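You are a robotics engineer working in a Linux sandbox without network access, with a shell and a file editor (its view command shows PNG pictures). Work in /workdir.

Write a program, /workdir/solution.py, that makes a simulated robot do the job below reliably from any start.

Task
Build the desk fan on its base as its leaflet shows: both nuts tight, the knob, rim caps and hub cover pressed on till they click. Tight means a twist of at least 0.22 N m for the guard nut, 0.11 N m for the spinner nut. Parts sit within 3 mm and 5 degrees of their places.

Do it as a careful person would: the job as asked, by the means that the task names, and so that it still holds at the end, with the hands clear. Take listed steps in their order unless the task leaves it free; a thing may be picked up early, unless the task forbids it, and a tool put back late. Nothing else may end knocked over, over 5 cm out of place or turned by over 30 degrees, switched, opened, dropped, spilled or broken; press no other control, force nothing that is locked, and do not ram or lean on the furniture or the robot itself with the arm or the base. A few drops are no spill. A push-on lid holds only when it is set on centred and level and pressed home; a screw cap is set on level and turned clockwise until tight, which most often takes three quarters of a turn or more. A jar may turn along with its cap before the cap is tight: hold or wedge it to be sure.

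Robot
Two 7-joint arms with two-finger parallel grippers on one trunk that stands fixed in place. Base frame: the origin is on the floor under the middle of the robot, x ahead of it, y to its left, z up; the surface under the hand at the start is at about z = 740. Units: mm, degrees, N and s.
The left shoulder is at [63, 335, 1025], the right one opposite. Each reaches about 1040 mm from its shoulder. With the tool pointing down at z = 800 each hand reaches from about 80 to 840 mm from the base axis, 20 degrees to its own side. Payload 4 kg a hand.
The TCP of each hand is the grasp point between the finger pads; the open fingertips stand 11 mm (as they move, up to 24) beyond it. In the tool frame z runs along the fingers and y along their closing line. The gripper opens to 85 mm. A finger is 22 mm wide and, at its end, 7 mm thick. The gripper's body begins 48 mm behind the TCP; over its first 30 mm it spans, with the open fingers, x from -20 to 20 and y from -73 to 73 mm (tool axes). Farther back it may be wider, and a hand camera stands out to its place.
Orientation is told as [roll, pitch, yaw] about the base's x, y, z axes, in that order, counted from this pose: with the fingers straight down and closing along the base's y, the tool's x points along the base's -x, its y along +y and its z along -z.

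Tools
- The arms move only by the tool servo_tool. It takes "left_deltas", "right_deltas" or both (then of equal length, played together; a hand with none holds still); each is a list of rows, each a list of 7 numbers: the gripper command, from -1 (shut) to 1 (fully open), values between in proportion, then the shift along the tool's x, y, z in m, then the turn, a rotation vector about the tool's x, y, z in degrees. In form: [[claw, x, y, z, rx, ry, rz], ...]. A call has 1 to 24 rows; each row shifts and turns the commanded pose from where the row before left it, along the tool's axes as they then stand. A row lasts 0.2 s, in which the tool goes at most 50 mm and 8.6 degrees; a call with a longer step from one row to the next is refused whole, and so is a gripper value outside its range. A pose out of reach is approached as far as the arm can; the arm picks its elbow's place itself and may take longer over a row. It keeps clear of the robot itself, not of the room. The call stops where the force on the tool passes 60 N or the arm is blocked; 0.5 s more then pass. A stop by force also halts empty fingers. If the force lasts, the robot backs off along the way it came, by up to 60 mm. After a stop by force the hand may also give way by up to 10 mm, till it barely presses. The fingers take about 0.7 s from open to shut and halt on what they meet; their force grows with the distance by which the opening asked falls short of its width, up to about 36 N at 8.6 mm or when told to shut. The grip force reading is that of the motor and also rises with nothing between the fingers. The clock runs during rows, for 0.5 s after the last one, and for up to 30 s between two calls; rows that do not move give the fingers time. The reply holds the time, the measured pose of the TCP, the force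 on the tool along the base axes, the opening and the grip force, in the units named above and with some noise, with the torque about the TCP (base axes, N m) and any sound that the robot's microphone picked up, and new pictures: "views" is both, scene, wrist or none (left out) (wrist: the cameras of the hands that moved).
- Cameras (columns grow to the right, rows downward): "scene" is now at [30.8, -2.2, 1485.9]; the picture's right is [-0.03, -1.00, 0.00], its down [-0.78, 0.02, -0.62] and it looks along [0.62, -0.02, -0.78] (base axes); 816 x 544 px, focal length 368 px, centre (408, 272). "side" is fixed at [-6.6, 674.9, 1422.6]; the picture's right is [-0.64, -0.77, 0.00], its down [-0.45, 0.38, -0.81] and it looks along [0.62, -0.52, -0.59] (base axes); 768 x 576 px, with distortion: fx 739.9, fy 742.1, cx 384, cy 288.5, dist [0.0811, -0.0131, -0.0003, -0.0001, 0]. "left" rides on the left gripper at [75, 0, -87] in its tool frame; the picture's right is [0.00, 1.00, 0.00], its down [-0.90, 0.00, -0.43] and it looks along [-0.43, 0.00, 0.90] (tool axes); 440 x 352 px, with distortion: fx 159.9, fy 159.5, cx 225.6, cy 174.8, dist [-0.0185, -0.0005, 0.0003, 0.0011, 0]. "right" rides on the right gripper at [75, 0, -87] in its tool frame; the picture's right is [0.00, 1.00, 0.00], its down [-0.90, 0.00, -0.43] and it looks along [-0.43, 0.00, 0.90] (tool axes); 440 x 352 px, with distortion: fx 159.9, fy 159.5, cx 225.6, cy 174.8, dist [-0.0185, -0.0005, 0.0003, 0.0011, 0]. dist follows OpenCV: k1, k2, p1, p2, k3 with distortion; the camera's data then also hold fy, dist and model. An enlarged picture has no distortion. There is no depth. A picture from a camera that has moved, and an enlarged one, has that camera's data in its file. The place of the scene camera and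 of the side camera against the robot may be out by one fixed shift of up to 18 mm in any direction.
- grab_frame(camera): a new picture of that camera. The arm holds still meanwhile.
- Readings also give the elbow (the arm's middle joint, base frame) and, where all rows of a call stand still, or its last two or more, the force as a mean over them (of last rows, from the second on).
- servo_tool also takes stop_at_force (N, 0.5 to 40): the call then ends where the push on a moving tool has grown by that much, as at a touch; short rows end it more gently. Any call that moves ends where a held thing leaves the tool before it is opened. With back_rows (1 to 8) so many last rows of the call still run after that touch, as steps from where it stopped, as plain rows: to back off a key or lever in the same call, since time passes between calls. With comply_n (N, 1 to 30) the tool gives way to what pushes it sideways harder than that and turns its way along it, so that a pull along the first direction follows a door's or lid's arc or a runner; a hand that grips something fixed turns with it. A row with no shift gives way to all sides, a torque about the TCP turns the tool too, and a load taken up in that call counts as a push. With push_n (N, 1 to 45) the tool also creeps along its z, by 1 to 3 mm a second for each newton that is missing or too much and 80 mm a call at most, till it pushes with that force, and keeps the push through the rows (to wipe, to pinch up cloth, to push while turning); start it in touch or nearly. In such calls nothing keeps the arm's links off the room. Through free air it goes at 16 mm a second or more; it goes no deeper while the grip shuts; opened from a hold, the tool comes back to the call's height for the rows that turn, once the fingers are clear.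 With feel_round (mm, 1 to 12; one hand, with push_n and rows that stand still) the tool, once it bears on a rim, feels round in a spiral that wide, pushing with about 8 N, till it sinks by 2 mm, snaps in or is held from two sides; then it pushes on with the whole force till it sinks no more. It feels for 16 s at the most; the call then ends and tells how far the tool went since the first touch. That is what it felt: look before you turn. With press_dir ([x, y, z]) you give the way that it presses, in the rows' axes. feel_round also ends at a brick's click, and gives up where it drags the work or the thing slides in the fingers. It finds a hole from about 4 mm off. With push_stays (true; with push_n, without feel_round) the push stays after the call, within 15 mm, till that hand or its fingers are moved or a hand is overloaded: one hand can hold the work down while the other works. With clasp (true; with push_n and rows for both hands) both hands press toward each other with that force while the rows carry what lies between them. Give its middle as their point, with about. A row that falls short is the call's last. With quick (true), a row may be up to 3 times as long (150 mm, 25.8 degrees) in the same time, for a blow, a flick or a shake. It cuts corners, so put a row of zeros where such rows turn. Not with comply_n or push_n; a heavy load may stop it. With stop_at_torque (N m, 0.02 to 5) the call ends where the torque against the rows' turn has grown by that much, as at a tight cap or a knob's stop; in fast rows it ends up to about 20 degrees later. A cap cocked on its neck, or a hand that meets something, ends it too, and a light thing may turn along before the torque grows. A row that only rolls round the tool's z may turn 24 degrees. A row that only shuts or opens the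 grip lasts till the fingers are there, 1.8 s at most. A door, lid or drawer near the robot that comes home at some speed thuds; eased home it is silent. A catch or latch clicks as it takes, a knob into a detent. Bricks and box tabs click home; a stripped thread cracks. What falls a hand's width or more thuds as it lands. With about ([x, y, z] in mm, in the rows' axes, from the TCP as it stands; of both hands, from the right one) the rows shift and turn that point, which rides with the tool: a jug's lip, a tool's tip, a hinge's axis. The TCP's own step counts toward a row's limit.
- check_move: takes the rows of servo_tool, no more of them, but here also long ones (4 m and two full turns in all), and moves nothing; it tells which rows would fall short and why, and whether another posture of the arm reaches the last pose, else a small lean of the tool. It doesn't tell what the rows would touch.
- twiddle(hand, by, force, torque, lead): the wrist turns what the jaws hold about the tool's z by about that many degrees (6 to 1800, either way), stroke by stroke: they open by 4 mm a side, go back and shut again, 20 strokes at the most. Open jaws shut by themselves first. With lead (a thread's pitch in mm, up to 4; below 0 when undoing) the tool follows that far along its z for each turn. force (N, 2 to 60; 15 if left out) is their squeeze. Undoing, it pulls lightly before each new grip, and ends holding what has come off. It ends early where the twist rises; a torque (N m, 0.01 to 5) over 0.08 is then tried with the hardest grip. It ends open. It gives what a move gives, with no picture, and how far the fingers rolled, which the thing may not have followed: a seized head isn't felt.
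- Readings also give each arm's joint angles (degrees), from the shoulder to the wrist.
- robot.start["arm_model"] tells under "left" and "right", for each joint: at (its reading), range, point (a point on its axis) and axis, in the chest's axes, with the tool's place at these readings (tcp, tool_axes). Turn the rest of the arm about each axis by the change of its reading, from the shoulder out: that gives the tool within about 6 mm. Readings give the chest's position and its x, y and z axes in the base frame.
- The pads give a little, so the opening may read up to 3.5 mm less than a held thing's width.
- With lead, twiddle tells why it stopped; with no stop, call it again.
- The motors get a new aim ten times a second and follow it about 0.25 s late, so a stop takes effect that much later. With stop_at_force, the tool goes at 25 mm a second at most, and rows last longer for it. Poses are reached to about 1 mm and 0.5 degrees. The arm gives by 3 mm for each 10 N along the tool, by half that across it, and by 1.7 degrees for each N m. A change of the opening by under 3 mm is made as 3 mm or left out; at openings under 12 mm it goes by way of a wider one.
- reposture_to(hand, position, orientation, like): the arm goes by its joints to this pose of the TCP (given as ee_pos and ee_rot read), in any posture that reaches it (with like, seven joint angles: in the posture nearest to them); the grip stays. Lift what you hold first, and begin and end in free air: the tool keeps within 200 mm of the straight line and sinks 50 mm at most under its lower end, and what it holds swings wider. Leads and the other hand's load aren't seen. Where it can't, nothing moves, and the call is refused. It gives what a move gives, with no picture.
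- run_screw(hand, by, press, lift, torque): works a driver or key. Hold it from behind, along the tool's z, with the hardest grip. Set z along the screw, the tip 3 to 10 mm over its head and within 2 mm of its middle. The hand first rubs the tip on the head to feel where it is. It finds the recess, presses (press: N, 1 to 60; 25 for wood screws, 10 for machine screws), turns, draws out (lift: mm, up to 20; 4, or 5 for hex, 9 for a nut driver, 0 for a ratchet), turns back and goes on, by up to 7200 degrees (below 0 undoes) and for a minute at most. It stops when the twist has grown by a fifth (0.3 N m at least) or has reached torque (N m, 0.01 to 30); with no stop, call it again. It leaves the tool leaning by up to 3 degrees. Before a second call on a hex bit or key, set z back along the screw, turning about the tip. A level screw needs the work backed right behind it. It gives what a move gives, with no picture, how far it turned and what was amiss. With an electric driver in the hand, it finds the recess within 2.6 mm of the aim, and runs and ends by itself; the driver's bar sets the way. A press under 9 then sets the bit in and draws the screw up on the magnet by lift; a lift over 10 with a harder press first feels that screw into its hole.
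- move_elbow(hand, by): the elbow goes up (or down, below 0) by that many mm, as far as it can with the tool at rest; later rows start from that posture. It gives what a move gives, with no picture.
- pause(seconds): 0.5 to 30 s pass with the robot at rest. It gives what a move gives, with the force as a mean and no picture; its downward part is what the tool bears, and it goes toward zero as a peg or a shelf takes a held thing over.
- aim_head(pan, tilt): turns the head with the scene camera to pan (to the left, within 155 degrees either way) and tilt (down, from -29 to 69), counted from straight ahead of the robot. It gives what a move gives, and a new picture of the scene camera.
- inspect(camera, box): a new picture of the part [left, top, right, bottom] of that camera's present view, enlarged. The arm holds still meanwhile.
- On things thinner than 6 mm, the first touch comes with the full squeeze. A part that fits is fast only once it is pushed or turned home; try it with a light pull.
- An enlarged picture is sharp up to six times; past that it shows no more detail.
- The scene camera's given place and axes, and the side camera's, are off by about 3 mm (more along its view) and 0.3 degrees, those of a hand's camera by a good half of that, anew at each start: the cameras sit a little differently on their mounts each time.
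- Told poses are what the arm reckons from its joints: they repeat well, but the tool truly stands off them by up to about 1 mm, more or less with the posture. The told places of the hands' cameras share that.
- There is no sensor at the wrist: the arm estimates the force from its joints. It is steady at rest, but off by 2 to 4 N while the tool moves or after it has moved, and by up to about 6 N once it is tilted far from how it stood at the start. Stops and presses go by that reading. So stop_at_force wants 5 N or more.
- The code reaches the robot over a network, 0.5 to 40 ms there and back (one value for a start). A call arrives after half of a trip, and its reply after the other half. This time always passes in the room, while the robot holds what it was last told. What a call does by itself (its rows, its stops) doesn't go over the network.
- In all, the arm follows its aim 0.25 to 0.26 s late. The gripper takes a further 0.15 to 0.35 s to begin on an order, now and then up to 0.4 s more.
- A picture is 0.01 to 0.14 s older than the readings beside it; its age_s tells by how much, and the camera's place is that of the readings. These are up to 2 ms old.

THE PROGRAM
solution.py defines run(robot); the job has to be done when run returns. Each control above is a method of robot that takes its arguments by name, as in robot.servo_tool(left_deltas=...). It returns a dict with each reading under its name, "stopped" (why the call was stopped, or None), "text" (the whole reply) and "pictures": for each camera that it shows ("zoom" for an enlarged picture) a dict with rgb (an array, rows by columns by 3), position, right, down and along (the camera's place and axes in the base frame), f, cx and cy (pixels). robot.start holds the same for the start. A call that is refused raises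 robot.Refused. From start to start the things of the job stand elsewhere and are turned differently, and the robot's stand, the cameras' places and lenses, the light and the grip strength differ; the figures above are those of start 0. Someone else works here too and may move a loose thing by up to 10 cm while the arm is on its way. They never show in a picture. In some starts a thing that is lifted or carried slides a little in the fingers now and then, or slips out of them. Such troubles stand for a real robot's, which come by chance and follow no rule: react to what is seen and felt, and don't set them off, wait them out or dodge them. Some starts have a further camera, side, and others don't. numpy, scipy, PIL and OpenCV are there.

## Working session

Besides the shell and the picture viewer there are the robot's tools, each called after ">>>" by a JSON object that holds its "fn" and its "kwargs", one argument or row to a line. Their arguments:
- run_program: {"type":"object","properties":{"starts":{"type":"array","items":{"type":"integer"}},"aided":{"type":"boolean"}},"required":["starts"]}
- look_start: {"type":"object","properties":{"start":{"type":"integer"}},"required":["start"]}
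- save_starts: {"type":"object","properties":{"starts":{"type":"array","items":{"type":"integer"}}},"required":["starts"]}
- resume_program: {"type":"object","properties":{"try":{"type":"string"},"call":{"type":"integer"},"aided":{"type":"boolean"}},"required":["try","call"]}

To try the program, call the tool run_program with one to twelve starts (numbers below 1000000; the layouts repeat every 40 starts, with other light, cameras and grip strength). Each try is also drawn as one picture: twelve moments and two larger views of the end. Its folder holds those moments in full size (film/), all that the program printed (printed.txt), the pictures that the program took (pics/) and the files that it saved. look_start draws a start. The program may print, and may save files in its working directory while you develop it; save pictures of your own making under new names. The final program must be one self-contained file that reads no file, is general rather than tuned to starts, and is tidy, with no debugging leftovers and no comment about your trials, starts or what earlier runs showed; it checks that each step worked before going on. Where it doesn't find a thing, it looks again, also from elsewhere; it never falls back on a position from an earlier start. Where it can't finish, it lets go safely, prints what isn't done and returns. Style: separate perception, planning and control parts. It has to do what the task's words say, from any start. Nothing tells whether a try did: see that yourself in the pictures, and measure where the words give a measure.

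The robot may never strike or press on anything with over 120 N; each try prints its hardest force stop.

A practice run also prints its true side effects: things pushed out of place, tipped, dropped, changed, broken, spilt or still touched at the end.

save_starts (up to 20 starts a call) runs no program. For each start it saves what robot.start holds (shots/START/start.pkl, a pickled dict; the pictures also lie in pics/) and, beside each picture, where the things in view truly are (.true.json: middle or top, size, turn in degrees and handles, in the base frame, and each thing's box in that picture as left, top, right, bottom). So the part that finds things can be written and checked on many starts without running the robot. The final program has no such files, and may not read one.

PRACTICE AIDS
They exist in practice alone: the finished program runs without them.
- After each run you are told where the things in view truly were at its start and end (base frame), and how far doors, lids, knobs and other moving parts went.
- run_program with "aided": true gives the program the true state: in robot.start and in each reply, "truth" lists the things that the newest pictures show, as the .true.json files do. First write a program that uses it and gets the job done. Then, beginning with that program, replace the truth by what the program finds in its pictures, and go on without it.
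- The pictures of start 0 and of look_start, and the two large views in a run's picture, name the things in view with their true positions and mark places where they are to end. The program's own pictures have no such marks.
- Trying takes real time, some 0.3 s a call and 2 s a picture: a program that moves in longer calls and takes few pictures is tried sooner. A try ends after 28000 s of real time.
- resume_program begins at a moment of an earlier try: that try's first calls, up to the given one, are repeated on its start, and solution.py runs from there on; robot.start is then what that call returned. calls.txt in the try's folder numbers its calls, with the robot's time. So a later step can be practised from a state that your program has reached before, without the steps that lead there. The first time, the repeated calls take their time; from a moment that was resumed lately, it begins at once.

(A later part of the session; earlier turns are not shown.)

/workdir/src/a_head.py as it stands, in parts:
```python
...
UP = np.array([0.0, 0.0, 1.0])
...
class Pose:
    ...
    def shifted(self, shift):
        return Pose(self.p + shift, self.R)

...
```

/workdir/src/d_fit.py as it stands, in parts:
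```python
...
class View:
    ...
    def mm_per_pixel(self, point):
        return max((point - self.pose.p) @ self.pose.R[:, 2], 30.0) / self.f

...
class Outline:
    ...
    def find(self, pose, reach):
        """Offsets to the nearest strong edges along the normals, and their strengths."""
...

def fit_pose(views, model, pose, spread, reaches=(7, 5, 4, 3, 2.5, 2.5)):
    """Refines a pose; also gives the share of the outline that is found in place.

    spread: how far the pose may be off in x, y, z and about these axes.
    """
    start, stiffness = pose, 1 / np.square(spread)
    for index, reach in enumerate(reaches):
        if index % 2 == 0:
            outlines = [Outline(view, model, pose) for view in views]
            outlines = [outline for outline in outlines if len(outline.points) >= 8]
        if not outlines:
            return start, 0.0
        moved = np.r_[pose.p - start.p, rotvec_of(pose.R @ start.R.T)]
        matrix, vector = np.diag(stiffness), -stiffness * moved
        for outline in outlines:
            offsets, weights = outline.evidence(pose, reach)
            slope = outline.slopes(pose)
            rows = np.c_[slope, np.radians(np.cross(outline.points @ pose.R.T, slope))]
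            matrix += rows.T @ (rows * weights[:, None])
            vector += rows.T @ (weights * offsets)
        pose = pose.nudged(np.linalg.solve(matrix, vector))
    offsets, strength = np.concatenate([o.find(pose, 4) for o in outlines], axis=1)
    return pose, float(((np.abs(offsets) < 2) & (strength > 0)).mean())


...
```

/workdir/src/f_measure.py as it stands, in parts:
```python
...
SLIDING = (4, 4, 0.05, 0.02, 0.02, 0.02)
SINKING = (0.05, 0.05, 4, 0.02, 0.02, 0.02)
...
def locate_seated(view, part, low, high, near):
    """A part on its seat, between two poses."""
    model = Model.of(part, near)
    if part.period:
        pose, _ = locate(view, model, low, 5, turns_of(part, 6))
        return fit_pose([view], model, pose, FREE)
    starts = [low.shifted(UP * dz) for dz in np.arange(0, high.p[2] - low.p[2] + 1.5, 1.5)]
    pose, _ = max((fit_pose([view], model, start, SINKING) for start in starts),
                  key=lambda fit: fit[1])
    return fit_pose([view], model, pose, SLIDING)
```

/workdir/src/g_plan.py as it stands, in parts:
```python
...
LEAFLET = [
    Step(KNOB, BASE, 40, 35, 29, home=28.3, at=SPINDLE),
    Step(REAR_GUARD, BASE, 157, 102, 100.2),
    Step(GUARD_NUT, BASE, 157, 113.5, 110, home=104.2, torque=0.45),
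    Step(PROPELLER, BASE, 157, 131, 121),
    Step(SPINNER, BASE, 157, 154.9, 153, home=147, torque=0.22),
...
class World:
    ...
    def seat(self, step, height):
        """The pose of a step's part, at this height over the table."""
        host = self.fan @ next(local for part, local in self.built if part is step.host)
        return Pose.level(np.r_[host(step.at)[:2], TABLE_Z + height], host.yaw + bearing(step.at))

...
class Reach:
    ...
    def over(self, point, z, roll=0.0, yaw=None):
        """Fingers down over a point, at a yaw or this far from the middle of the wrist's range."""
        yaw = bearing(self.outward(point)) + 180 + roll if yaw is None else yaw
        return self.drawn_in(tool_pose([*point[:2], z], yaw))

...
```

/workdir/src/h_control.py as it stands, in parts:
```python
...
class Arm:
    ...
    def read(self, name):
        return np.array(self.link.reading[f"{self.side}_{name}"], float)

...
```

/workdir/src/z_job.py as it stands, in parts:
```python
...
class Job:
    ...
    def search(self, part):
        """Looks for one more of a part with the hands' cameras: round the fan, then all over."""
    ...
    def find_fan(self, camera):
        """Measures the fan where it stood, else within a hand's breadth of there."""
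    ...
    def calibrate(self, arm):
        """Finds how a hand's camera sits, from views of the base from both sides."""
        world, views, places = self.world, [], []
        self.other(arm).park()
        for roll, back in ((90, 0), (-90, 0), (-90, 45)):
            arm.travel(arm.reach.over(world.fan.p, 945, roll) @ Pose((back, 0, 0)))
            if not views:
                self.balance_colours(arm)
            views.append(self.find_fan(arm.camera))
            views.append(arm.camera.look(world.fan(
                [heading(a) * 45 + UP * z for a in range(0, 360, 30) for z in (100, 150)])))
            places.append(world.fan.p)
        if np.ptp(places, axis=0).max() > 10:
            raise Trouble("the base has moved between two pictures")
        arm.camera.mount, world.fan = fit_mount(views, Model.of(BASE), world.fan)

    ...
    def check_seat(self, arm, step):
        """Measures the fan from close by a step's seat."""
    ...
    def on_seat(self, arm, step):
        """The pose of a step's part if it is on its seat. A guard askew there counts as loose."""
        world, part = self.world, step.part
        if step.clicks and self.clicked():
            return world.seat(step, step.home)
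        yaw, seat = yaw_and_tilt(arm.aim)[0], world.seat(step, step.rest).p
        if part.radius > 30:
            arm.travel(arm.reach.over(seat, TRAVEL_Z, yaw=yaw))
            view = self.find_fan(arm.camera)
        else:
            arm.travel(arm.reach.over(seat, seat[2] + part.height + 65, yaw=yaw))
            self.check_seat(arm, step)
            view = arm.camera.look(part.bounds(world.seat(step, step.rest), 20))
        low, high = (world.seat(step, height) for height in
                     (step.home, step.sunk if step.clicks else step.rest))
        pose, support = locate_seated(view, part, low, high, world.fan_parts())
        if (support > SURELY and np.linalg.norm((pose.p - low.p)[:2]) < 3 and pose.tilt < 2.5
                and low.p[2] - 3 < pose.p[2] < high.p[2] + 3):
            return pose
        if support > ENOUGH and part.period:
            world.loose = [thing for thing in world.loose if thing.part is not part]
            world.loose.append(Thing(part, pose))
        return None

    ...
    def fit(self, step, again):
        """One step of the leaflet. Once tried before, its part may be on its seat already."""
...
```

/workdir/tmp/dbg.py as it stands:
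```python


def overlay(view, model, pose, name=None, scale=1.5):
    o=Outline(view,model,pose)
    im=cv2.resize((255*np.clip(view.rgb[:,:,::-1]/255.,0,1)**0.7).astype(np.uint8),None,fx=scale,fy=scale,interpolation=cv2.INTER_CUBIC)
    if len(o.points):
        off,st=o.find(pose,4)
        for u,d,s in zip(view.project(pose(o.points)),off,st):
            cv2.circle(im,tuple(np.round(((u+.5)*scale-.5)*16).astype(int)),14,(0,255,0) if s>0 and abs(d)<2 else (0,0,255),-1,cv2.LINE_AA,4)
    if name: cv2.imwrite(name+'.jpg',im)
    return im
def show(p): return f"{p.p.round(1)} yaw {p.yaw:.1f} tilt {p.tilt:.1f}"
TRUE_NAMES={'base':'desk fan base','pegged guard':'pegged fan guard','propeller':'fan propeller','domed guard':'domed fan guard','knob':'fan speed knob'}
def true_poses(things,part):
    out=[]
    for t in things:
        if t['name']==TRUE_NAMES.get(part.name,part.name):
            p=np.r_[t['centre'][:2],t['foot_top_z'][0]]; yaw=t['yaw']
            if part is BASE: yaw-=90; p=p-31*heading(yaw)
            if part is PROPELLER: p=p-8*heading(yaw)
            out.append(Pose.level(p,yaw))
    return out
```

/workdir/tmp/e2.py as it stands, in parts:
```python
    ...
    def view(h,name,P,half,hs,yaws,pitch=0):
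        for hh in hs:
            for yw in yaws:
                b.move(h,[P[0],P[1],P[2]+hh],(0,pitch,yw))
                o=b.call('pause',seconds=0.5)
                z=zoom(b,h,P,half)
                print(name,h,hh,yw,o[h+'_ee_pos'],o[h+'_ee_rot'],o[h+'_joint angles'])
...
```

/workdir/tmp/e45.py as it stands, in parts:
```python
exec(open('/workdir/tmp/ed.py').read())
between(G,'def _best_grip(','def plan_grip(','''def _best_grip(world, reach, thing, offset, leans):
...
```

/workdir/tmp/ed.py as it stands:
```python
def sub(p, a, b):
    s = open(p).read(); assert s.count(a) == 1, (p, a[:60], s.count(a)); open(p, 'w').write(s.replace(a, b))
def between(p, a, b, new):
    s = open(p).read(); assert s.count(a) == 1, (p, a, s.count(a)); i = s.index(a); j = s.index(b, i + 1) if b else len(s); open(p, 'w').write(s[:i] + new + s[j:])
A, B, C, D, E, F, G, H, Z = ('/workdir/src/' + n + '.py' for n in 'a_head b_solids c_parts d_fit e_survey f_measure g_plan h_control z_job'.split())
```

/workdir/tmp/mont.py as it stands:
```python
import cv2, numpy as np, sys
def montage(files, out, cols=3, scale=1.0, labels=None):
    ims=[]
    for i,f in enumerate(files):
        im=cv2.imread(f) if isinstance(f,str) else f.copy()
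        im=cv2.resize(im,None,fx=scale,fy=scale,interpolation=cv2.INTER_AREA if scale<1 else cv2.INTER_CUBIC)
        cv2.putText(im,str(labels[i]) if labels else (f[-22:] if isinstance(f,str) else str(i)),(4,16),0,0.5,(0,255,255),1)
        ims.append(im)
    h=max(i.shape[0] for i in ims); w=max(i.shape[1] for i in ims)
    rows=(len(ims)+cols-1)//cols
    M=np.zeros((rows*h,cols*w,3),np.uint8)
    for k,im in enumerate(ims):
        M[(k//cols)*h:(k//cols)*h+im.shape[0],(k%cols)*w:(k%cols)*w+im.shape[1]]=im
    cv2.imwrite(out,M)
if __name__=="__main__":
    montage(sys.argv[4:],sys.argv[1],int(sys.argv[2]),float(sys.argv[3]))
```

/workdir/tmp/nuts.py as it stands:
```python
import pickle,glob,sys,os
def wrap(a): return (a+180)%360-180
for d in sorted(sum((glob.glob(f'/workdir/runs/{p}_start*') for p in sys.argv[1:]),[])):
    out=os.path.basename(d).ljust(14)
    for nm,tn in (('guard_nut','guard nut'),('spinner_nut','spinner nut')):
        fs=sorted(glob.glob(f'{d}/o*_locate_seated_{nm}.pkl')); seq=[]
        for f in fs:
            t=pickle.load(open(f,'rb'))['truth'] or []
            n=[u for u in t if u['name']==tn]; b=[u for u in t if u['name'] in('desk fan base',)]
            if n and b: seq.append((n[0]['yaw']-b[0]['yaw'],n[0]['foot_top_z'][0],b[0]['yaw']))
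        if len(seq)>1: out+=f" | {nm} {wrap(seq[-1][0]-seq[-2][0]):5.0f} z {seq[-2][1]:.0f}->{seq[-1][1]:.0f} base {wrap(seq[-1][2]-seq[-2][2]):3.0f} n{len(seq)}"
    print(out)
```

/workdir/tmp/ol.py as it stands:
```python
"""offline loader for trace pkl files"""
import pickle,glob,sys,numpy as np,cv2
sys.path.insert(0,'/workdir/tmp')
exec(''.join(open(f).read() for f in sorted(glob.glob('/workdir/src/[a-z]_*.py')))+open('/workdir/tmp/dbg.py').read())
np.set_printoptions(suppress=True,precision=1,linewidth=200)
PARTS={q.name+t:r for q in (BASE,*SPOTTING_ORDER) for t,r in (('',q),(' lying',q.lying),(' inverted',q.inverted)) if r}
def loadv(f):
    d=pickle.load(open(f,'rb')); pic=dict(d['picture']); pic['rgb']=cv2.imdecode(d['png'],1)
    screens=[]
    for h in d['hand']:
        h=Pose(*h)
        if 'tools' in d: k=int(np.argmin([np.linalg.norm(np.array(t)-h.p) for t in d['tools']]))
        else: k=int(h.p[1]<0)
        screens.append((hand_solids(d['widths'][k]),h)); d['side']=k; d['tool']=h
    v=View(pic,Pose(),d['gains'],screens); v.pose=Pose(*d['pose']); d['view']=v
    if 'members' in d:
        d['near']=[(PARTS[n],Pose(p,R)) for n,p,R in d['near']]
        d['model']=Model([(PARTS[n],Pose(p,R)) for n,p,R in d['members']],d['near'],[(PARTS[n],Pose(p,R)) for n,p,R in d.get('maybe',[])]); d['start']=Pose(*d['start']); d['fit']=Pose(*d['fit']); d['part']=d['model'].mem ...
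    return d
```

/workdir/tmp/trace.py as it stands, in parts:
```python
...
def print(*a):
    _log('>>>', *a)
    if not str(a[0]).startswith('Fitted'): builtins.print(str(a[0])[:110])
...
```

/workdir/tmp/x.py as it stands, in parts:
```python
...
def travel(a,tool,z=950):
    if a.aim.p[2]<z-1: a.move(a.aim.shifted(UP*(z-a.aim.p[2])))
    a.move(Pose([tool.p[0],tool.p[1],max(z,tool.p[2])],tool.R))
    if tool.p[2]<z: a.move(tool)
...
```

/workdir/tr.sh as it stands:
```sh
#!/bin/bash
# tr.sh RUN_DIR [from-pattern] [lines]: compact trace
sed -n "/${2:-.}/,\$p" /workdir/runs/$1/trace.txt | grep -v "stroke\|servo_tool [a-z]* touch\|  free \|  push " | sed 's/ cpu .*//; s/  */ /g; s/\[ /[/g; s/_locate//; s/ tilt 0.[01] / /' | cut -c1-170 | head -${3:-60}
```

```bash
cd /workdir && ./tr.sh 045_start160 "take left spinner" 70; echo; ./tr.sh 045_start168 "take left spinner" 50
```

```text
[407.2 #193] take left spinner nut 
[409.1 #195] o045_loose_spinner_nut [583.2 441.7 744. ] yaw 0.6 s 0.87 moved [-0.8 3.7 -0. ] err [-3.8 -1.3 -0. ]
[412.7 #197] o046_loose_spinner_nut [584.1 441.9 744. ] yaw 3.1 s 0.86 moved [0.9 0.1 0. ] err [-2.9 -1.1 0. ]
[418.0 #199] lowered left touch False at [0.5 0.2 -0. ] F [-2.2 0.8 0.8] foot 
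[419.1 #200] gripped [584.6 442.2 770.8] [-0.1 0. -169.8] w 25.9 wrist -11 grasp [-0.5 0. 26.8]
[421.0 #201] put_on left spinner nut
[425.4 #204] o047_base [515.1 17.5 740.4] yaw -171.7 s 0.92 moved [-3.6 2.3 0. ] err [-3.6 1.2 0.4] yaw 0.3
[427.1 #206] o048_held_spinner_nut [515.7 17.4 918.9] yaw 143.7 s 0.95 moved [0.3 -0.9 0. ] err [-2.3 1.4 -0.1]
[427.1 #207] o049_base [516.1 17.4 740.3] yaw -171.7 s 0.80 moved [1. -0.1 -0. ] err [-2.6 1.1 0.3] yaw 0.3
[430.3 #209] lowered left touch False at [0.2 0. 3.5] F [-1.8 1.4 6.1] foot [516.2 17.4 153.5]
[433.4 #211] steady right
[440.6 #215] o050_base [518.7 15.2 740.4] yaw -171.6 s 0.96 moved [2.7 -2.1 0. ] err [0. -1.1 0.4] yaw 0.4
[440.6 #215] bear_on right 
[450.6 #218] lowered right touch True at [0.8 -0.3 8.7] F [-0.7 -3.5 3.3] foot 
[456.7 #222] o051_base [522.6 19.4 740.4] yaw -171.6 s 0.45 moved [3.9 4.1 -0. ] err [3.9 3. 0.4] yaw 0.4
[456.7 #223] o052_base [515.3 14. 740.4] yaw -171.7 s 0.90 moved [-3.4 -1.3 0. ] err [-3.4 -2.3 0.4] yaw 0.3
[456.7 #224] o053_seated_spinner_nut [515.5 14. 892.5] yaw -171.7 s 0.59 moved [0.2 0. 5.5] err [-3.5 -2. -0.5]
[456.7 #224] >>> Trouble: the spinner nut is not on its seat.
[456.7 #224] STATE 224
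[456.7 #224] free_hands
[467.8 #230] (move repeated) right [421. -54.8 985. ] [0.1 0.5 -1.1] [-7. 12. -28. 123. -56. 29. 36.]
[470.5 #231] survey
[471.5 #234] o054_base [515.6 11.8 740.4] yaw -171.5 s 0.98 moved [0.4 -2.2 0. ] err [-3.1 -4.5 0.4] yaw 0.5
[471.5 #234] loose [('domed guard', [640.0, -328.0]), ('hub cover', [708.0, -132.0]), ('rim cap', [496.0, 218.0]), ('rim cap', [474.0, 366.0]), ('rim cap', [482.0, 316.0]
[471.5 #234] true [('spinner n', [519.0, 16.0, 901.0], 0)]
[475.9 #236] o055_base [515.3 17.3 740.4] yaw -171.7 s 0.91 moved [-0.3 5.5 0. ] err [-3.4 1. 0.4] yaw 0.3
[475.9 #236] o056_turned_base [515.3 17.3 740.4] yaw -171.7 s 0.99 moved [-0. 0. 0.] err [-3.4 1. 0.4] yaw 0.3
[482.1 #238] o057_base [515.1 17.8 740.4] yaw -171.7 s 0.58 moved [-0.2 0.5 0. ] err [-3.6 1.5 0.4] yaw 0.3
[482.1 #239] o058_seated_spinner_nut [515.2 17.6 891.8] yaw -171.7 s 0.63 moved [0.1 -0.2 4.8] err [-3.8 1.6 -1.2]
[482.1 #239] steady right
[487.4 #242] (move repeated) left [400. 480. 1090.] [0.5 -0.3 0.3] [-8. 8. 18. 90. -2. 83. 4.]
[491.3 #244] o059_base [518.6 15.2 740.4] yaw -171.6 s 0.96 moved [3.5 -2.6 0. ] err [-0.1 -1.1 0.4] yaw 0.4
[491.3 #244] bear_on right 
[501.3 #247] lowered right touch True at [0.4 -0.4 8.6] F [-0.1 -3.5 2.8] foot 
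[507.4 #250] (move repeated) left [518.6 15.2 985. ] [0.5 -0.2 0.4] [35. 36. 1. 66. -1. 78. -57.]
[508.6 #252] o060_base [522.3 19.5 740.4] yaw -171.6 s 0.48 moved [3.7 4.3 0. ] err [3.6 3.2 0.4] yaw 0.4
[508.6 #253] o061_seated_spinner_nut [522.3 19.5 893.5] yaw -171.6 s 0.15 moved [0.1 -0.1 6.5] err [3.3 3.5 0.5]
[508.6 #253] >>> Trouble: the spinner nut is not on its seat.
[508.6 #253] STATE 253
[508.6 #253] free_hands
[520.0 #259] (move repeated) right [420.2 -54.7 985. ] [0.6 -0.3 -0.4] [-28. 18. -56. 122. -36. 22. 17.]
[525.9 #261] right_elbow right [400.1 -479.8 1090.6] [-5. 8. 22. 90. -3. 83. 4.]
[525.9 #261] survey
[527.0 #264] o062_base [515.6 11.8 740.4] yaw -171.5 s 0.98 moved [-6.7 -7.8 0. ] err [-3.1 -4.5 0.4] yaw 0.5
[527.0 #264] loose [('domed guard', [640.0, -328.0]), ('hub cover', [708.0, -132.0]), ('rim cap', [496.0, 218.0]), ('rim cap', [474.0, 366.0]), ('rim cap', [482.0, 316.0]
[527.0 #264] true [('spinner n', [519.0, 16.0, 901.0], 0)]
[532.0 #266] o063_base [515.3 17.3 740.4] yaw -171.7 s 0.91 moved [-0.3 5.5 0. ] err [-3.4 1. 0.4] yaw 0.3
[532.0 #266] o064_turned_base [515.3 17.3 740.5] yaw -171.7 s 0.99 moved [-0. 0. 0.] err [-3.4 1. 0.5] yaw 0.3
[538.1 #268] o065_base [515.3 17.5 740.5] yaw -171.7 s 0.56 moved [0.1 0.3 0. ] err [-3.4 1.2 0.5] yaw 0.3
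[538.1 #269] o066_seated_spinner_nut [515.5 17.4 892.3] yaw -171.7 s 0.69 moved [0.1 -0.1 5.3] err [-3.5 1.4 -0.7]
[538.1 #269] steady right
[546.3 #273] o067_base [518.9 15.2 740.5] yaw -171.6 s 0.95 moved [3.6 -2.3 -0. ] err [0.2 -1.1 0.5] yaw 0.4
[546.3 #273] bear_on right 
[556.3 #276] lowered right touch True at [0. -0.5 8.6] F [0.5 -3. 3.3] foot 
[562.6 #280] o068_base [522.3 19.3 740.5] yaw -171.6 s 0.51 moved [3.4 4.1 -0. ] err [3.6 3. 0.5] yaw 0.4
[562.6 #281] o069_seated_spinner_nut [522.6 19.5 892.1] yaw -171.6 s 0.12 moved [0.3 0.1 5.1] err [3.6 3.5 -0.9]
[562.6 #281] >>> Trouble: the spinner nut is not on its seat.
[562.6 #281] STATE 281
[562.6 #281] free_hands
[573.8 #287] (move repeated) right [420.5 -54.9 985. ] [0.3 0.3 -0.6] [-8. 12. -29. 123. -55. 30. 35.]
[576.6 #288] survey
[577.7 #291] o070_base [515.6 11.8 740.5] yaw -171.5 s 0.97 moved [-6.7 -7.5 0. ] err [-3.1 -4.5 0.5] yaw 0.5
[577.7 #291] loose [('domed guard', [640.0, -328.0]), ('hub cover', [708.0, -132.0]), ('rim cap', [496.0, 218.0]), ('rim cap', [474.0, 366.0]), ('rim cap', [482.0, 316.0]
[577.7 #291] true [('spinner n', [519.0, 16.0, 901.0], 0)]
[582.2 #293] o071_base [515.2 17.3 740.5] yaw -171.7 s 0.92 moved [-0.4 5.5 0. ] err [-3.5 1. 0.5] yaw 0.3
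[582.2 #293] o072_turned_base [515.1 17.3 740.5] yaw -171.7 s 1.00 moved [-0. 0. 0.] err [-3.6 1. 0.5] yaw 0.3
[588.3 #295] o073_base [515.3 17.7 740.5] yaw -171.7 s 0.54 moved [0.1 0.4 0. ] err [-3.4 1.4 0.5] yaw 0.3
[588.3 #296] o074_seated_spinner_nut [515.4 17.6 892.2] yaw -171.7 s 0.66 moved [0.2 -0.1 5.2] err [-3.6 1.6 -0.8]
[588.3 #296] steady right
[593.6 #299] (move repeated) left [400. 480. 1090.] [0. -0.4 0. ] [-13. 8. 13. 90. -2. 82. 3.]

[426.5 #201] take left spinner nut 
[429.2 #203] o045_loose_spinner_nut [606. 410.9 744. ] yaw 0.4 s 0.84 moved [-4. -1.1 0. ] err [-3. -2.1 0. ]
[433.6 #205] o046_loose_spinner_nut [606.5 410.4 744. ] yaw 2.2 s 0.86 moved [0.5 -0.5 0. ] err [-2.5 -2.6 0. ]
[438.9 #207] lowered left touch False at [0. 0.2 -0.3] F [-0.1 0. 1. ] foot 
[440.2 #208] gripped [606.5 410.6 770.8] [0.1 -0.2 -169.6] w 25.5 wrist -5 grasp [0. 0. 26.8]
[442.1 #209] put_on left spinner nut
[446.8 #212] o047_base [368.3 55.7 740.3] yaw 170.0 s 0.94 moved [-3.4 -3.5 0. ] err [-5.3 0.1 0.3] yaw -0.0
[448.7 #214] o048_held_spinner_nut [366.7 54.1 917.9] yaw 139.4 s 0.79 moved [-1.5 -1.8 -0. ] err [-4.3 0.1 -0.1]
[448.7 #215] o049_base [368.5 55.6 740.3] yaw 170.0 s 0.85 moved [0.3 -0.1 0. ] err [-5. -0. 0.3] yaw -0.0
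[452.1 #217] lowered left touch True at [0.3 -0.6 3.6] F [0. -0.8 3.2] foot [369. 55.1 153.6]
[454.9 #219] steady right
[463.0 #223] (move repeated) right [368.5 55.6 985. ] [-0. -0.7 0.3] [33. 31. -30. 80. 16. 73. -12.]
[463.0 #224] o050_base [371.6 59.4 740.3] yaw 170.2 s 0.95 moved [3.1 3.8 -0. ] err [-1.9 3.8 0.3] yaw 0.2
[463.0 #224] bear_on right 
[475.9 #227] lowered right touch True at [0.4 -0. 5.9] F [0.8 -0.7 -0.8] foot 
[483.1 #231] o051_base [369.9 53.4 740.3] yaw 170.2 s 0.79 moved [-1.7 -6. 0. ] err [-3.6 -2.2 0.3] yaw 0.2
[483.1 #232] o052_seated_spinner_nut [370. 53.1 891.6] yaw 170.2 s 0.57 moved [0.1 -0.3 4.6] err [-3. -2.9 -1.4]
[483.1 #232] >>> Trouble: the spinner nut is not on its seat.
[483.1 #232] STATE 232
[483.1 #232] free_hands
[494.0 #238] (move repeated) right [267.9 20.1 985. ] [0.8 0.3 -0.5] [-28. 40. -93. 127. 37. 25. 102.]
[505.9 #241] right_elbow right [399.5 -479.9 1089.5] [-6. 8. 22. 90. -3. 83. 5.]
[505.9 #241] survey
[506.9 #244] o053_base [372.1 53.3 740.3] yaw 170.1 s 0.98 moved [2.2 -0.1 0. ] err [-1.5 -2.3 0.3] yaw 0.1
[506.9 #244] loose [('domed guard', [630.0, -144.0]), ('hub cover', [490.0, -352.0]), ('rim cap', [500.0, 200.0]), ('rim cap', [494.0, 352.0]), ('rim cap', [496.0, 302.0]
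[506.9 #244] true [('spinner n', [373.0, 56.0, 901.0], 0)]
[511.1 #246] o054_base [368.3 56. 740.3] yaw 170.1 s 0.93 moved [-3.8 2.7 0. ] err [-5.3 0.4 0.3] yaw 0.1
[511.1 #246] o055_turned_base [368.3 56. 740.4] yaw 170.1 s 1.01 moved [-0. 0. 0.] err [-5.3 0.4 0.4] yaw 0.1
[517.2 #248] o056_base [368.7 55.6 740.4] yaw 170.1 s 0.75 moved [0.5 -0.4 0. ] err [-4.8 -0. 0.4] yaw 0.1
[517.2 #249] o057_seated_spinner_nut [368.9 55.7 893.1] yaw 170.1 s 0.73 moved [0.2 0.1 6.1] err [-4.1 -0.3 0.1]
[517.2 #249] steady right
[522.3 #252] (move repeated) left [400. 480. 1090.] [0. -0.8 0.1] [-9. 8. 18. 90. -2. 82. 3.]
[525.8 #254] o058_base [371.8 59.7 740.4] yaw 170.2 s 0.94 moved [3.1 4. -0. ] err [-1.7 4. 0.4] yaw 0.2
[525.8 #254] bear_on right 
[538.7 #257] lowered right touch True at [0.4 0. 5.7] F [-0.1 -0.5 0.1] foot 
[544.6 #261] o059_base [372.9 55.3 740.4] yaw 170.2 s 0.39 moved [1.1 -4.4 0. ] err [-0.6 -0.4 0.4] yaw 0.2
[544.6 #262] o060_base [370.3 53. 740.4] yaw 170.1 s 0.92 moved [-1.5 -6.6 0. ] err [-3.2 -2.6 0.4] yaw 0.1
[544.6 #263] o061_seated_spinner_nut [370.5 52.9 892.1] yaw 170.1 s 0.59 moved [0.2 -0.1 5.1] err [-2.5 -3.1 -0.9]
[544.6 #263] >>> Trouble: the spinner nut is not on its seat.
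[544.6 #263] STATE 263
[544.6 #263] free_hands
[555.7 #269] (move repeated) right [268.2 20.6 985. ] [0.1 0.2 -0.2] [-28. 29. -83. 127. -3. 20. 142.]
[564.3 #272] (move repeated) right [400. -480. 1090.] [-0.3 -0.1 0.3] [-64. 13. -50. 88. 10. 83. -10.]
[568.2 #273] right_elbow right [399.8 -480.2 1090. ] [-5. 8. 23. 90. -3. 82. 5.]
[568.2 #273] survey
[569.3 #276] o062_base [372. 53.3 740.4] yaw 170.1 s 0.98 moved [1.7 0.3 0. ] err [-1.5 -2.3 0.4] yaw 0.1
[569.3 #276] loose [('domed guard', [630.0, -144.0]), ('hub cover', [490.0, -352.0]), ('rim cap', [500.0, 200.0]), ('rim cap', [494.0, 352.0]), ('rim cap', [498.0, 252.0]
[569.3 #276] true [('spinner n', [373.0, 56.0, 901.0], 0)]
[573.4 #278] o063_base [367.9 56.4 740.4] yaw 170.2 s 0.94 moved [-4.1 3.1 0. ] err [-5.6 0.8 0.4] yaw 0.2
[573.4 #278] o064_turned_base [367.9 56.4 740.4] yaw 170.1 s 1.02 moved [0. 0. 0.] err [-5.6 0.8 0.4] yaw 0.1
```

```bash
cd /workdir && python3 tmp/nuts.py 045; python3 - <<'E'
import re,glob,numpy as np
np.set_printoptions(suppress=True,precision=1,linewidth=200)
for d in sorted(glob.glob('runs/04[035]_start*')):
    side=None; e={'left':[],'right':[]}; m=[]; S={}
    for l in open(d+'/trace.txt'):
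        g=re.search(r'\] (take|put_on|steady) (\w+)',l)
        if g: side=g.group(2)
        g=re.search(r'locate_loose.* s (\S+) moved.*err \[([^\]]*)\]',l)
        if g and side and float(g.group(1))>0.7:
            v=np.array(g.group(2).split(),float)
            if np.abs(v).max()<8: e[side].append(v[:2])
        g=re.search(r'locate_seated_(\w+) .* s (\S+) moved.*err \[([^\]]*)\]',l)
        if g and np.abs(np.array(g.group(3).split(),float)).max()<8: S.setdefault(g.group(1)[:5],[]).append(g.group(2)[1:])
        g=re.search(r'\]    mount (\[[^\]]*\]) (\[[^\]]*\])',l)
        if g: m.append(g.group(1)+g.group(2))
    print(d[5:], ' '.join(f"{k[0]} {np.abs(v).max():.1f}" for k,v in e.items() if v), ' '.join(k+':'+','.join(v) for k,v in S.items()))
E
python3 tmp/mont.py tmp/m.png 3 1.0 runs/045_start160/o053*.jpg runs/045_start160/o051*.jpg runs/045_start160/o057*.jpg runs/045_start160/o058*.jpg runs/045_start168/o052*.jpg runs/045_start168/o057*.jpg
```

```text
045_start160   | guard_nut    -4 z 850->844 base   0 n2 | spinner_nut     1 z 893->887 base   0 n8
045_start162   | guard_nut    -3 z 850->844 base   1 n2 | spinner_nut     3 z 893->887 base   0 n2
045_start164   | guard_nut    -6 z 850->844 base   0 n2 | spinner_nut     2 z 893->887 base   0 n2
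045_start166   | guard_nut    -2 z 850->844 base   0 n2 | spinner_nut     2 z 893->887 base   0 n2
045_start168   | guard_nut    -1 z 850->844 base  -2 n3 | spinner_nut     1 z 893->887 base   0 n6
045_start171   | guard_nut    -7 z 850->844 base   0 n3 | spinner_nut     2 z 893->887 base   0 n2
045_start172   | guard_nut    -4 z 850->844 base   1 n3 | spinner_nut     2 z 893->887 base   0 n2
045_start173   | guard_nut    -7 z 850->844 base   2 n2 | spinner_nut     1 z 893->887 base   0 n2
045_start175   | guard_nut    -1 z 850->844 base   0 n2 | spinner_nut     3 z 893->887 base   0 n2
045_start176   | guard_nut    -4 z 850->844 base   1 n2 | spinner_nut     2 z 893->887 base   0 n2
045_start177   | guard_nut   -11 z 850->844 base   0 n2 | spinner_nut     0 z 893->887 base   0 n2
045_start178   | guard_nut     6 z 850->844 base   0 n2 | spinner_nut     2 z 893->887 base   0 n2
040_start54 l 0.8 r 1.1 pegge:.98 guard:.83,.73 prope:.91 spinn:.78,.79 domed:.79
040_start66 l 1.4 r 2.1 pegge:.95 guard:.97,.89 prope:.97 spinn:.72,.74 domed:.78
040_start71 l 1.1 r 1.7 pegge:.96 guard:.92,.86 prope:.89 spinn:.74,.78 domed:.80
040_start72 l 0.9 r 1.1 pegge:.96 guard:.88,.81 prope:.91 spinn:.76,.86 domed:.82
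040_start73 l 1.8 r 1.2 pegge:.96 guard:.95,.89 prope:.91 spinn:.72,.86 domed:.78
040_start74 l 1.9 r 1.4 pegge:.96 guard:.96,.94 prope:.93 spinn:.72,.85 domed:.83
040_start77 l 1.6 r 4.6 pegge:.95 guard:.91,.83 prope:.89 spinn:.73,.90 domed:.77
040_start78 l 0.9 r 1.0 pegge:.95 guard:.95,.90 prope:.95 spinn:.75,.92 domed:.81
040_start79 l 1.3 r 0.9 pegge:.96 guard:.89,.88 prope:.88 spinn:.74,.82 domed:.76
040_start89 l 0.8 r 1.0 pegge:.97 guard:.89,.88 prope:.89 spinn:.72,.68 domed:.78
043_start121 l 0.8 r 1.5 pegge:.95 guard:.91,.83 prope:.89 spinn:.76,.71 domed:.77
043_start123 l 0.9 r 1.3 pegge:.98 guard:.91,.83
043_start125 l 1.0 r 1.6 pegge:.98 guard:.97,.91 prope:.91 spinn:.71,.76
043_start127 l 1.2 r 1.1 pegge:.94 guard:.95,.85 prope:.95 spinn:.68,.76 domed:.77
043_start130 l 2.5 
043_start139 l 4.3 r 1.2 pegge:.96 guard:.93,.87 prope:.94 spinn:.71,.94 domed:.80
043_start140 l 1.3 
043_start143 l 1.9 r 3.3 pegge:.97 guard:.86,.75 prope:.90 spinn:.62,.82 domed:.74 rim_c:.94
043_start148 l 2.1 r 1.1 pegge:.96 guard:.98,.92 prope:.93 spinn:.86,.81 domed:.81 rim_c:.99
043_start155 l 3.7 r 3.8 pegge:.96 guard:.93,.86 prope:.89 spinn:.73,.90 domed:.80
045_start160 l 4.5 r 1.5 pegge:.94 guard:.77,.80 prope:.87 spinn:.59,.63,.15,.69,.12,.66,.69,.85 domed:.76
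045_start162 l 1.2 r 1.6 pegge:.97 guard:.98,.91 prope:.95 spinn:.83,.86 domed:.77
045_start164 l 1.2 r 1.7 pegge:.96 guard:.93,.86 prope:.89 spinn:.73,.83 domed:.79
045_start166 l 1.3 r 1.4 pegge:.97 guard:.86,.79 prope:.97 spinn:.71,.93 domed:.73
045_start168 l 5.0 r 3.7 pegge:.96 guard:.77,.74 prope:.89 spinn:.57,.73,.59,.70,.63,.91 domed:.80
045_start171 l 1.3 r 1.7 pegge:.97 guard:.83,.77 prope:.95 spinn:.73,.95 domed:.76
045_start172 l 1.7 r 1.8 pegge:.96 guard:.95,.83 prope:.92 spinn:.83,.86 domed:.79
045_start173 l 2.4 r 1.5 pegge:.97 guard:.93,.92 prope:.91 spinn:.74,.88 domed:.78
045_start175 l 1.5 r 1.8 pegge:.97 guard:.92,.94 prope:.91 spinn:.78,.95 domed:.79
045_start176 l 1.6 r 1.0 pegge:.96 guard:.90,.85 prope:.92 spinn:.79,.82 domed:.76
045_start177 l 1.0 r 1.5 pegge:.96 guard:.94,.87 prope:.91 spinn:.78,.80 domed:.76
045_start178 l 0.8 r 2.0 pegge:.97 guard:.94,.84 prope:.93 spinn:.71,.75 domed:.77
```

View /workdir/tmp/m.png

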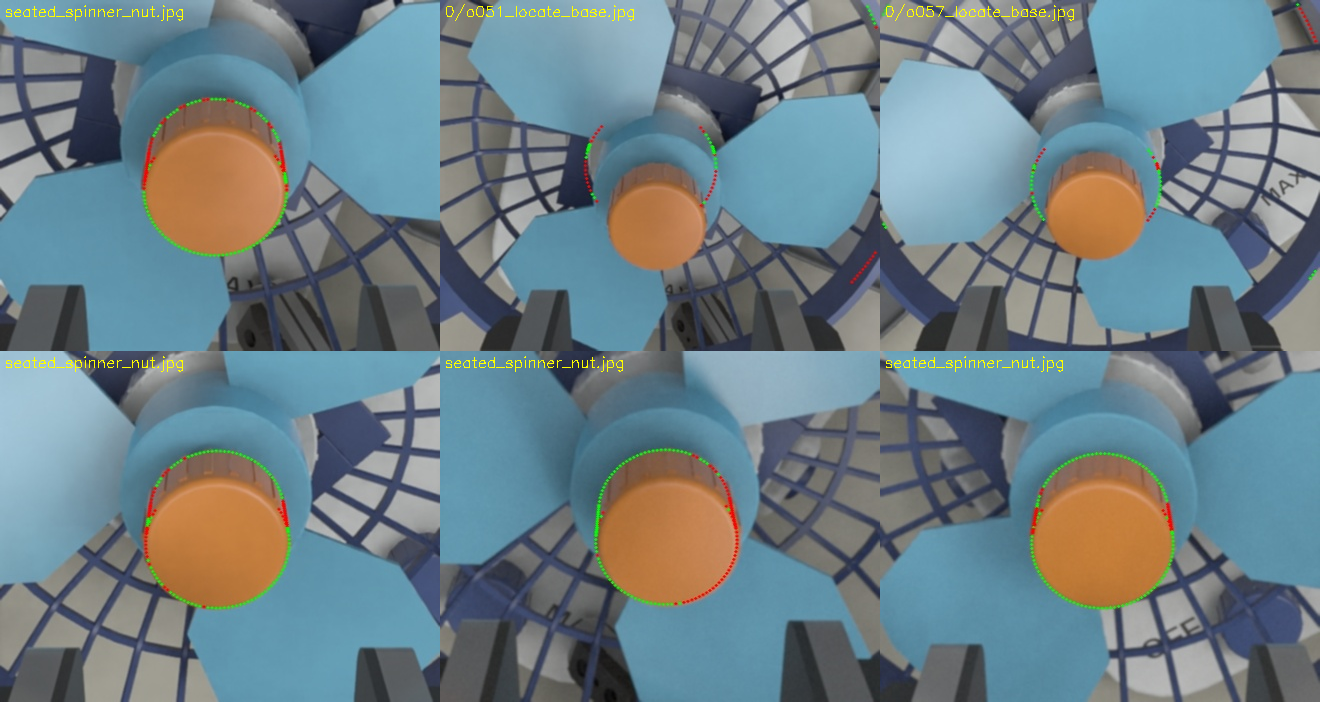

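```bash
cd /workdir && cat > tmp/e46.py <<'E'
exec(open('/workdir/tmp/ed.py').read())
sub(D,'''def fit_pose(views, model, pose, spread, reaches=(7, 5, 4, 3, 2.5, 2.5)):
    """Refines a pose; also gives the share of the outline that is found in place.

    spread: how far the pose may be off in x, y, z and about these axes.
    """
    start, stiffness = pose, 1 / np.square(spread)
    for index, reach in enumerate(reaches):
''','''def fit_pose(views, model, pose, spread, slack=2.0):
    """Refines a pose; also gives the share of the outline that is found within slack pixels.

    spread: how far the pose may be off in x, y, z and about these axes.
    """
    start, stiffness = pose, 1 / np.square(spread)
    for index, reach in enumerate(slack * np.array([3.5, 2.5, 2, 1.5, 1.25, 1.25])):
''')
sub(D,'''[o.find(pose, 4) for o in outlines], axis=1)
    return pose, float(((np.abs(offsets) < 2) & (strength > 0)).mean())''','''[o.find(pose, 2 * slack) for o in outlines], axis=1)
    return pose, float(((np.abs(offsets) < slack) & (strength > 0)).mean())''')
sub(F,'''    pose, _ = max((fit_pose([view], model, start, SINKING) for start in starts),
                  key=lambda fit: fit[1])
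    return fit_pose([view], model, pose, SLIDING)''','''    slack = max(2.0, 0.7 / view.mm_per_pixel(low.p))
    pose, _ = max((fit_pose([view], model, start, SINKING, slack) for start in starts),
                  key=lambda fit: fit[1])
    return fit_pose([view], model, pose, SLIDING, slack)''')
sub(Z,'''            arm.travel(arm.reach.over(seat, seat[2] + part.height + 65, yaw=yaw))
            self.check_seat(arm, step)
''','''            arm.travel(arm.reach.over(seat, seat[2] + part.height + 65, yaw=yaw))
            self.find_fan(arm.camera)
            self.check_seat(arm, step)
''')
sub(Z,"np.ptp(places, axis=0).max() > 10","np.ptp(places, axis=0).max() > 16")
E
python3 tmp/e46.py; grep -n "reaches" src/*.py | grep -v "plan_base\|for reach in" ; cat > tmp/z2.py <<'E'
exec(open('/workdir/tmp/ol.py').read())
import collections
R=collections.defaultdict(list)
for f in sorted(glob.glob('/workdir/runs/04[035]_start*/o*_locate_seated_*.pkl')):
    d=loadv(f); part=d['part']
    if part.radius>30: continue
    step=next(s for s in LEAFLET if s.part is part); low=d['start']; high=low.shifted(UP*((step.sunk if step.clicks else step.rest)-step.home))
    p,s=locate_seated(d['view'],part,low,high,d['near'])
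    tp=true_poses(d['truth'] or [],part); t=min(tp,key=lambda t:np.linalg.norm(t.p-p.p)) if tp else None
    there=t is not None and np.linalg.norm(t.p-p.p)<12
    R[part.name,there].append((d['support'],s,(d['fit'].p-t.p)[2] if there else 0,(p.p-t.p)[2] if there else 0))
    if there and s<0.7: print(f[14:],round(d['support'],2),round(s,2))
for k,v in R.items():
    v=np.array(v); print(k,len(v),'old s',np.percentile(v[:,0],[0,10,50,100]).round(2).tolist(),'new s',np.percentile(v[:,1],[0,10,50,100]).round(2).tolist(),'dz old',np.percentile(v[:,2],[0,50,100]),'new',np.percentile(v[:,3],[0,50,100]))
E
python3 tmp/z2.py
```

```text
src/d_fit.py:185:def fit_mount(views, model, pose, reaches=(9, 7, 5, 4, 3, 2.5, 2.5)):
040_start54/o031_locate_seated_guard_nut.pkl 0.73 0.69
045_start160/o061_locate_seated_spinner_nut.pkl 0.15 0.18
045_start160/o069_locate_seated_spinner_nut.pkl 0.12 0.17
045_start176/o031_locate_seated_guard_nut.pkl 0.85 0.69
('guard nut', np.True_) 60 old s [0.73, 0.79, 0.89, 0.98] new s [0.69, 0.76, 0.88, 1.0] dz old [-0.4  0.5  2.2] new [-0.6  0.4  2.7]
('spinner nut', np.False_) 2 old s [0.02, 0.03, 0.05, 0.08] new s [0.11, 0.11, 0.13, 0.15] dz old [0. 0. 0.] new [0. 0. 0.]
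('spinner nut', np.True_) 68 old s [0.12, 0.63, 0.75, 0.95] new s [0.17, 0.93, 0.96, 0.98] dz old [-1.4  0.2  2.3] new [-1.3  0.4  2.2]
('rim cap', np.False_) 6 old s [0.0, 0.0, 0.0, 0.2] new s [0.0, 0.0, 0.01, 0.2] dz old [0. 0. 0.] new [0. 0. 0.]
('knob', np.False_) 11 old s [0.0, 0.0, 0.06, 0.06] new s [0.0, 0.0, 0.06, 0.08] dz old [0. 0. 0.] new [0. 0. 0.]
('hub cover', np.False_) 8 old s [0.06, 0.06, 0.09, 0.1] new s [0.07, 0.09, 0.12, 0.14] dz old [0. 0. 0.] new [0. 0. 0.]
('rim cap', np.True_) 2 old s [0.94, 0.95, 0.97, 0.99] new s [0.96, 0.97, 0.98, 1.0] dz old [0.4 0.4 0.5] new [0.2 0.3 0.4]
('guard nut', np.False_) 3 old s [0.22, 0.22, 0.23, 0.24] new s [0.23, 0.24, 0.31, 0.34] dz old [0. 0. 0.] new [0. 0. 0.]
```

```bash
cd /workdir && python3 - <<'E'
exec(open('/workdir/tmp/ed.py').read())
sub(F,'''    slack = max(2.0, 0.7 / view.mm_per_pixel(low.p))
    pose, _ = max((fit_pose([view], model, start, SINKING, slack) for start in starts),
                  key=lambda fit: fit[1])
    return fit_pose([view], model, pose, SLIDING, slack)''','''    pose, _ = max((fit_pose([view], model, start, SINKING) for start in starts),
                  key=lambda fit: fit[1])
    return max((fit_pose([view], model, pose, SLIDING, slack) for slack in (2.0, 3.5)),
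               key=lambda fit: fit[1])''')
E
python3 tmp/z2.py; grep -h "    mount" runs/045_start160/trace.txt runs/045_start168/trace.txt runs/040_start77/trace.txt | cut -c1-160; grep -h "stroke" runs/045_start168/trace.txt | cut -c1-150 | head -20
```

```text
045_start160/o061_locate_seated_spinner_nut.pkl 0.15 0.19
045_start160/o069_locate_seated_spinner_nut.pkl 0.12 0.16
('guard nut', np.True_) 60 old s [0.73, 0.79, 0.89, 0.98] new s [0.79, 0.85, 0.92, 1.0] dz old [-0.4  0.5  2.2] new [-0.5  0.4  2.3]
('spinner nut', np.False_) 2 old s [0.02, 0.03, 0.05, 0.08] new s [0.1, 0.1, 0.12, 0.14] dz old [0. 0. 0.] new [0. 0. 0.]
('spinner nut', np.True_) 68 old s [0.12, 0.63, 0.75, 0.95] new s [0.16, 0.92, 0.96, 0.99] dz old [-1.4  0.2  2.3] new [-1.2  0.3  2.2]
('rim cap', np.False_) 6 old s [0.0, 0.0, 0.0, 0.2] new s [0.01, 0.01, 0.01, 0.21] dz old [0. 0. 0.] new [0. 0. 0.]
('knob', np.False_) 11 old s [0.0, 0.0, 0.06, 0.06] new s [0.0, 0.0, 0.06, 0.08] dz old [0. 0. 0.] new [0. 0. 0.]
('hub cover', np.False_) 8 old s [0.06, 0.06, 0.09, 0.1] new s [0.08, 0.09, 0.11, 0.16] dz old [0. 0. 0.] new [0. 0. 0.]
('rim cap', np.True_) 2 old s [0.94, 0.95, 0.97, 0.99] new s [0.96, 0.97, 0.98, 1.0] dz old [0.4 0.4 0.5] new [0.3 0.4 0.5]
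('guard nut', np.False_) 3 old s [0.22, 0.22, 0.23, 0.24] new s [0.28, 0.29, 0.33, 0.34] dz old [0. 0. 0.] new [0. 0. 0.]
[  63.7 #38]    mount [-0.2 -0.1  0.1] [-0.2, 0.0, -0.02] [519.7  14.9 740. ] yaw -172.0 tilt 0.0 err [ 1.  -0.4  0. ] yaw 0.0 gains [0.97, 0.98, 0.97]
[  85.2 #56]    mount [-0.5 -0.5  1.8] [-0.02, 0.03, 0.04] [520.8  18.3 740.1] yaw -171.8 tilt 0.0 err [2.1 3.  0.1] yaw 0.2 gains [0.89, 1.0, 1.07]
[  69.9 #39]    mount [ 0.2 -1.2  1.7] [-0.21, -0.03, -0.04] [374.9  57.2 740.1] yaw 171.6 tilt 0.0 err [ 2.2 -0.4  0.1] yaw -0.4 gains [0.97, 0.97, 0.98]
[  91.6 #57]    mount [-0.   0.5  2.9] [-0.06, -0.17, -0.11] [371.9  61.4 740.2] yaw 171.8 tilt 0.0 err [-0.8  3.7  0.2] yaw -0.2 gains [0.92, 0.98, 1.04]
[  62.3 #38]    mount [-0.2  0.1 -2.9] [-0.18, -0.03, 0.07] [478.7 -56.6 740. ] yaw -174.8 tilt 0.0 err [-0.2 -2.3 -0. ] yaw 0.2 gains [0.96, 0.97, 1.0]
[  83.8 #55]    mount [-0.5 -0.   0.3] [-0.22, 0.01, 0.12] [480.4 -54.3 740. ] yaw -174.6 tilt 0.0 err [ 1.5 -0.  -0. ] yaw 0.4 gains [1.0, 0.96, 0.97]
[ 281.4 #162]    stroke [369.8  53.4 872.4] wrist 54 F [0.4 0.7 2.9] helperF [-0.4 -4.  15.1]
[ 288.8 #163]    stroke [370.5  54.2 872. ] wrist 54 F [-0.2 -0.2  1.4] helperF [-0.5 -4.  15.1]
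[ 297.1 #164]    stroke [370.1  55.2 871.1] wrist 54 F [0.3 0.5 1. ] helperF [-0.5 -4.  15. ]
[ 304.6 #165]    stroke [370.3  53.9 870.6] wrist 54 F [-0.3 -0.3  0.4] helperF [-0.5 -4.  15.2]
[ 312.3 #166]    stroke [370.6  54.  870.5] wrist 54 F [ 0.2 -0.9  1.4] helperF [-0.4 -3.8 15.3]
[ 319.8 #167]    stroke [369.8  53.8 869.1] wrist 54 F [ 0.4 -0.3  0.9] helperF [-0.5 -3.7 15. ]
[ 327.5 #168]    stroke [370.7  54.4 868.1] wrist 54 F [ 0.5 -0.8  1.1] helperF [-0.5 -3.5 14.7]
[ 622.8 #299]    stroke [370.5  53.7 917.1] wrist 66 F [ 0.6 -0.7  2. ] helperF [-0.8 -3.9 14.7]
[ 630.1 #300]    stroke [370.5  53.2 916.7] wrist 66 F [0.5 0.6 0.7] helperF [-0.8 -4.  15.2]
[ 637.9 #301]    stroke [369.9  53.1 916.1] wrist 66 F [0.  0.3 0.7] helperF [-0.6 -3.7 14.7]
[ 645.7 #302]    stroke [370.   53.2 915.6] wrist 66 F [ 0.3 -0.6  1.4] helperF [-0.7 -3.3 14.5]
[ 653.4 #303]    stroke [370.8  52.8 914.6] wrist 66 F [-0.4  0.1 -0.2] helperF [-0.8 -3.5 14.7]
[ 661.2 #304]    stroke [370.4  53.2 914.1] wrist 66 F [-0.7  0.3  1.5] helperF [-0.3 -3.6 14.7]
[ 668.9 #305]    stroke [370.5  53.4 912.6] wrist 66 F [-0.8  0.1  0.9] helperF [-0.7 -3.5 14.7]
```

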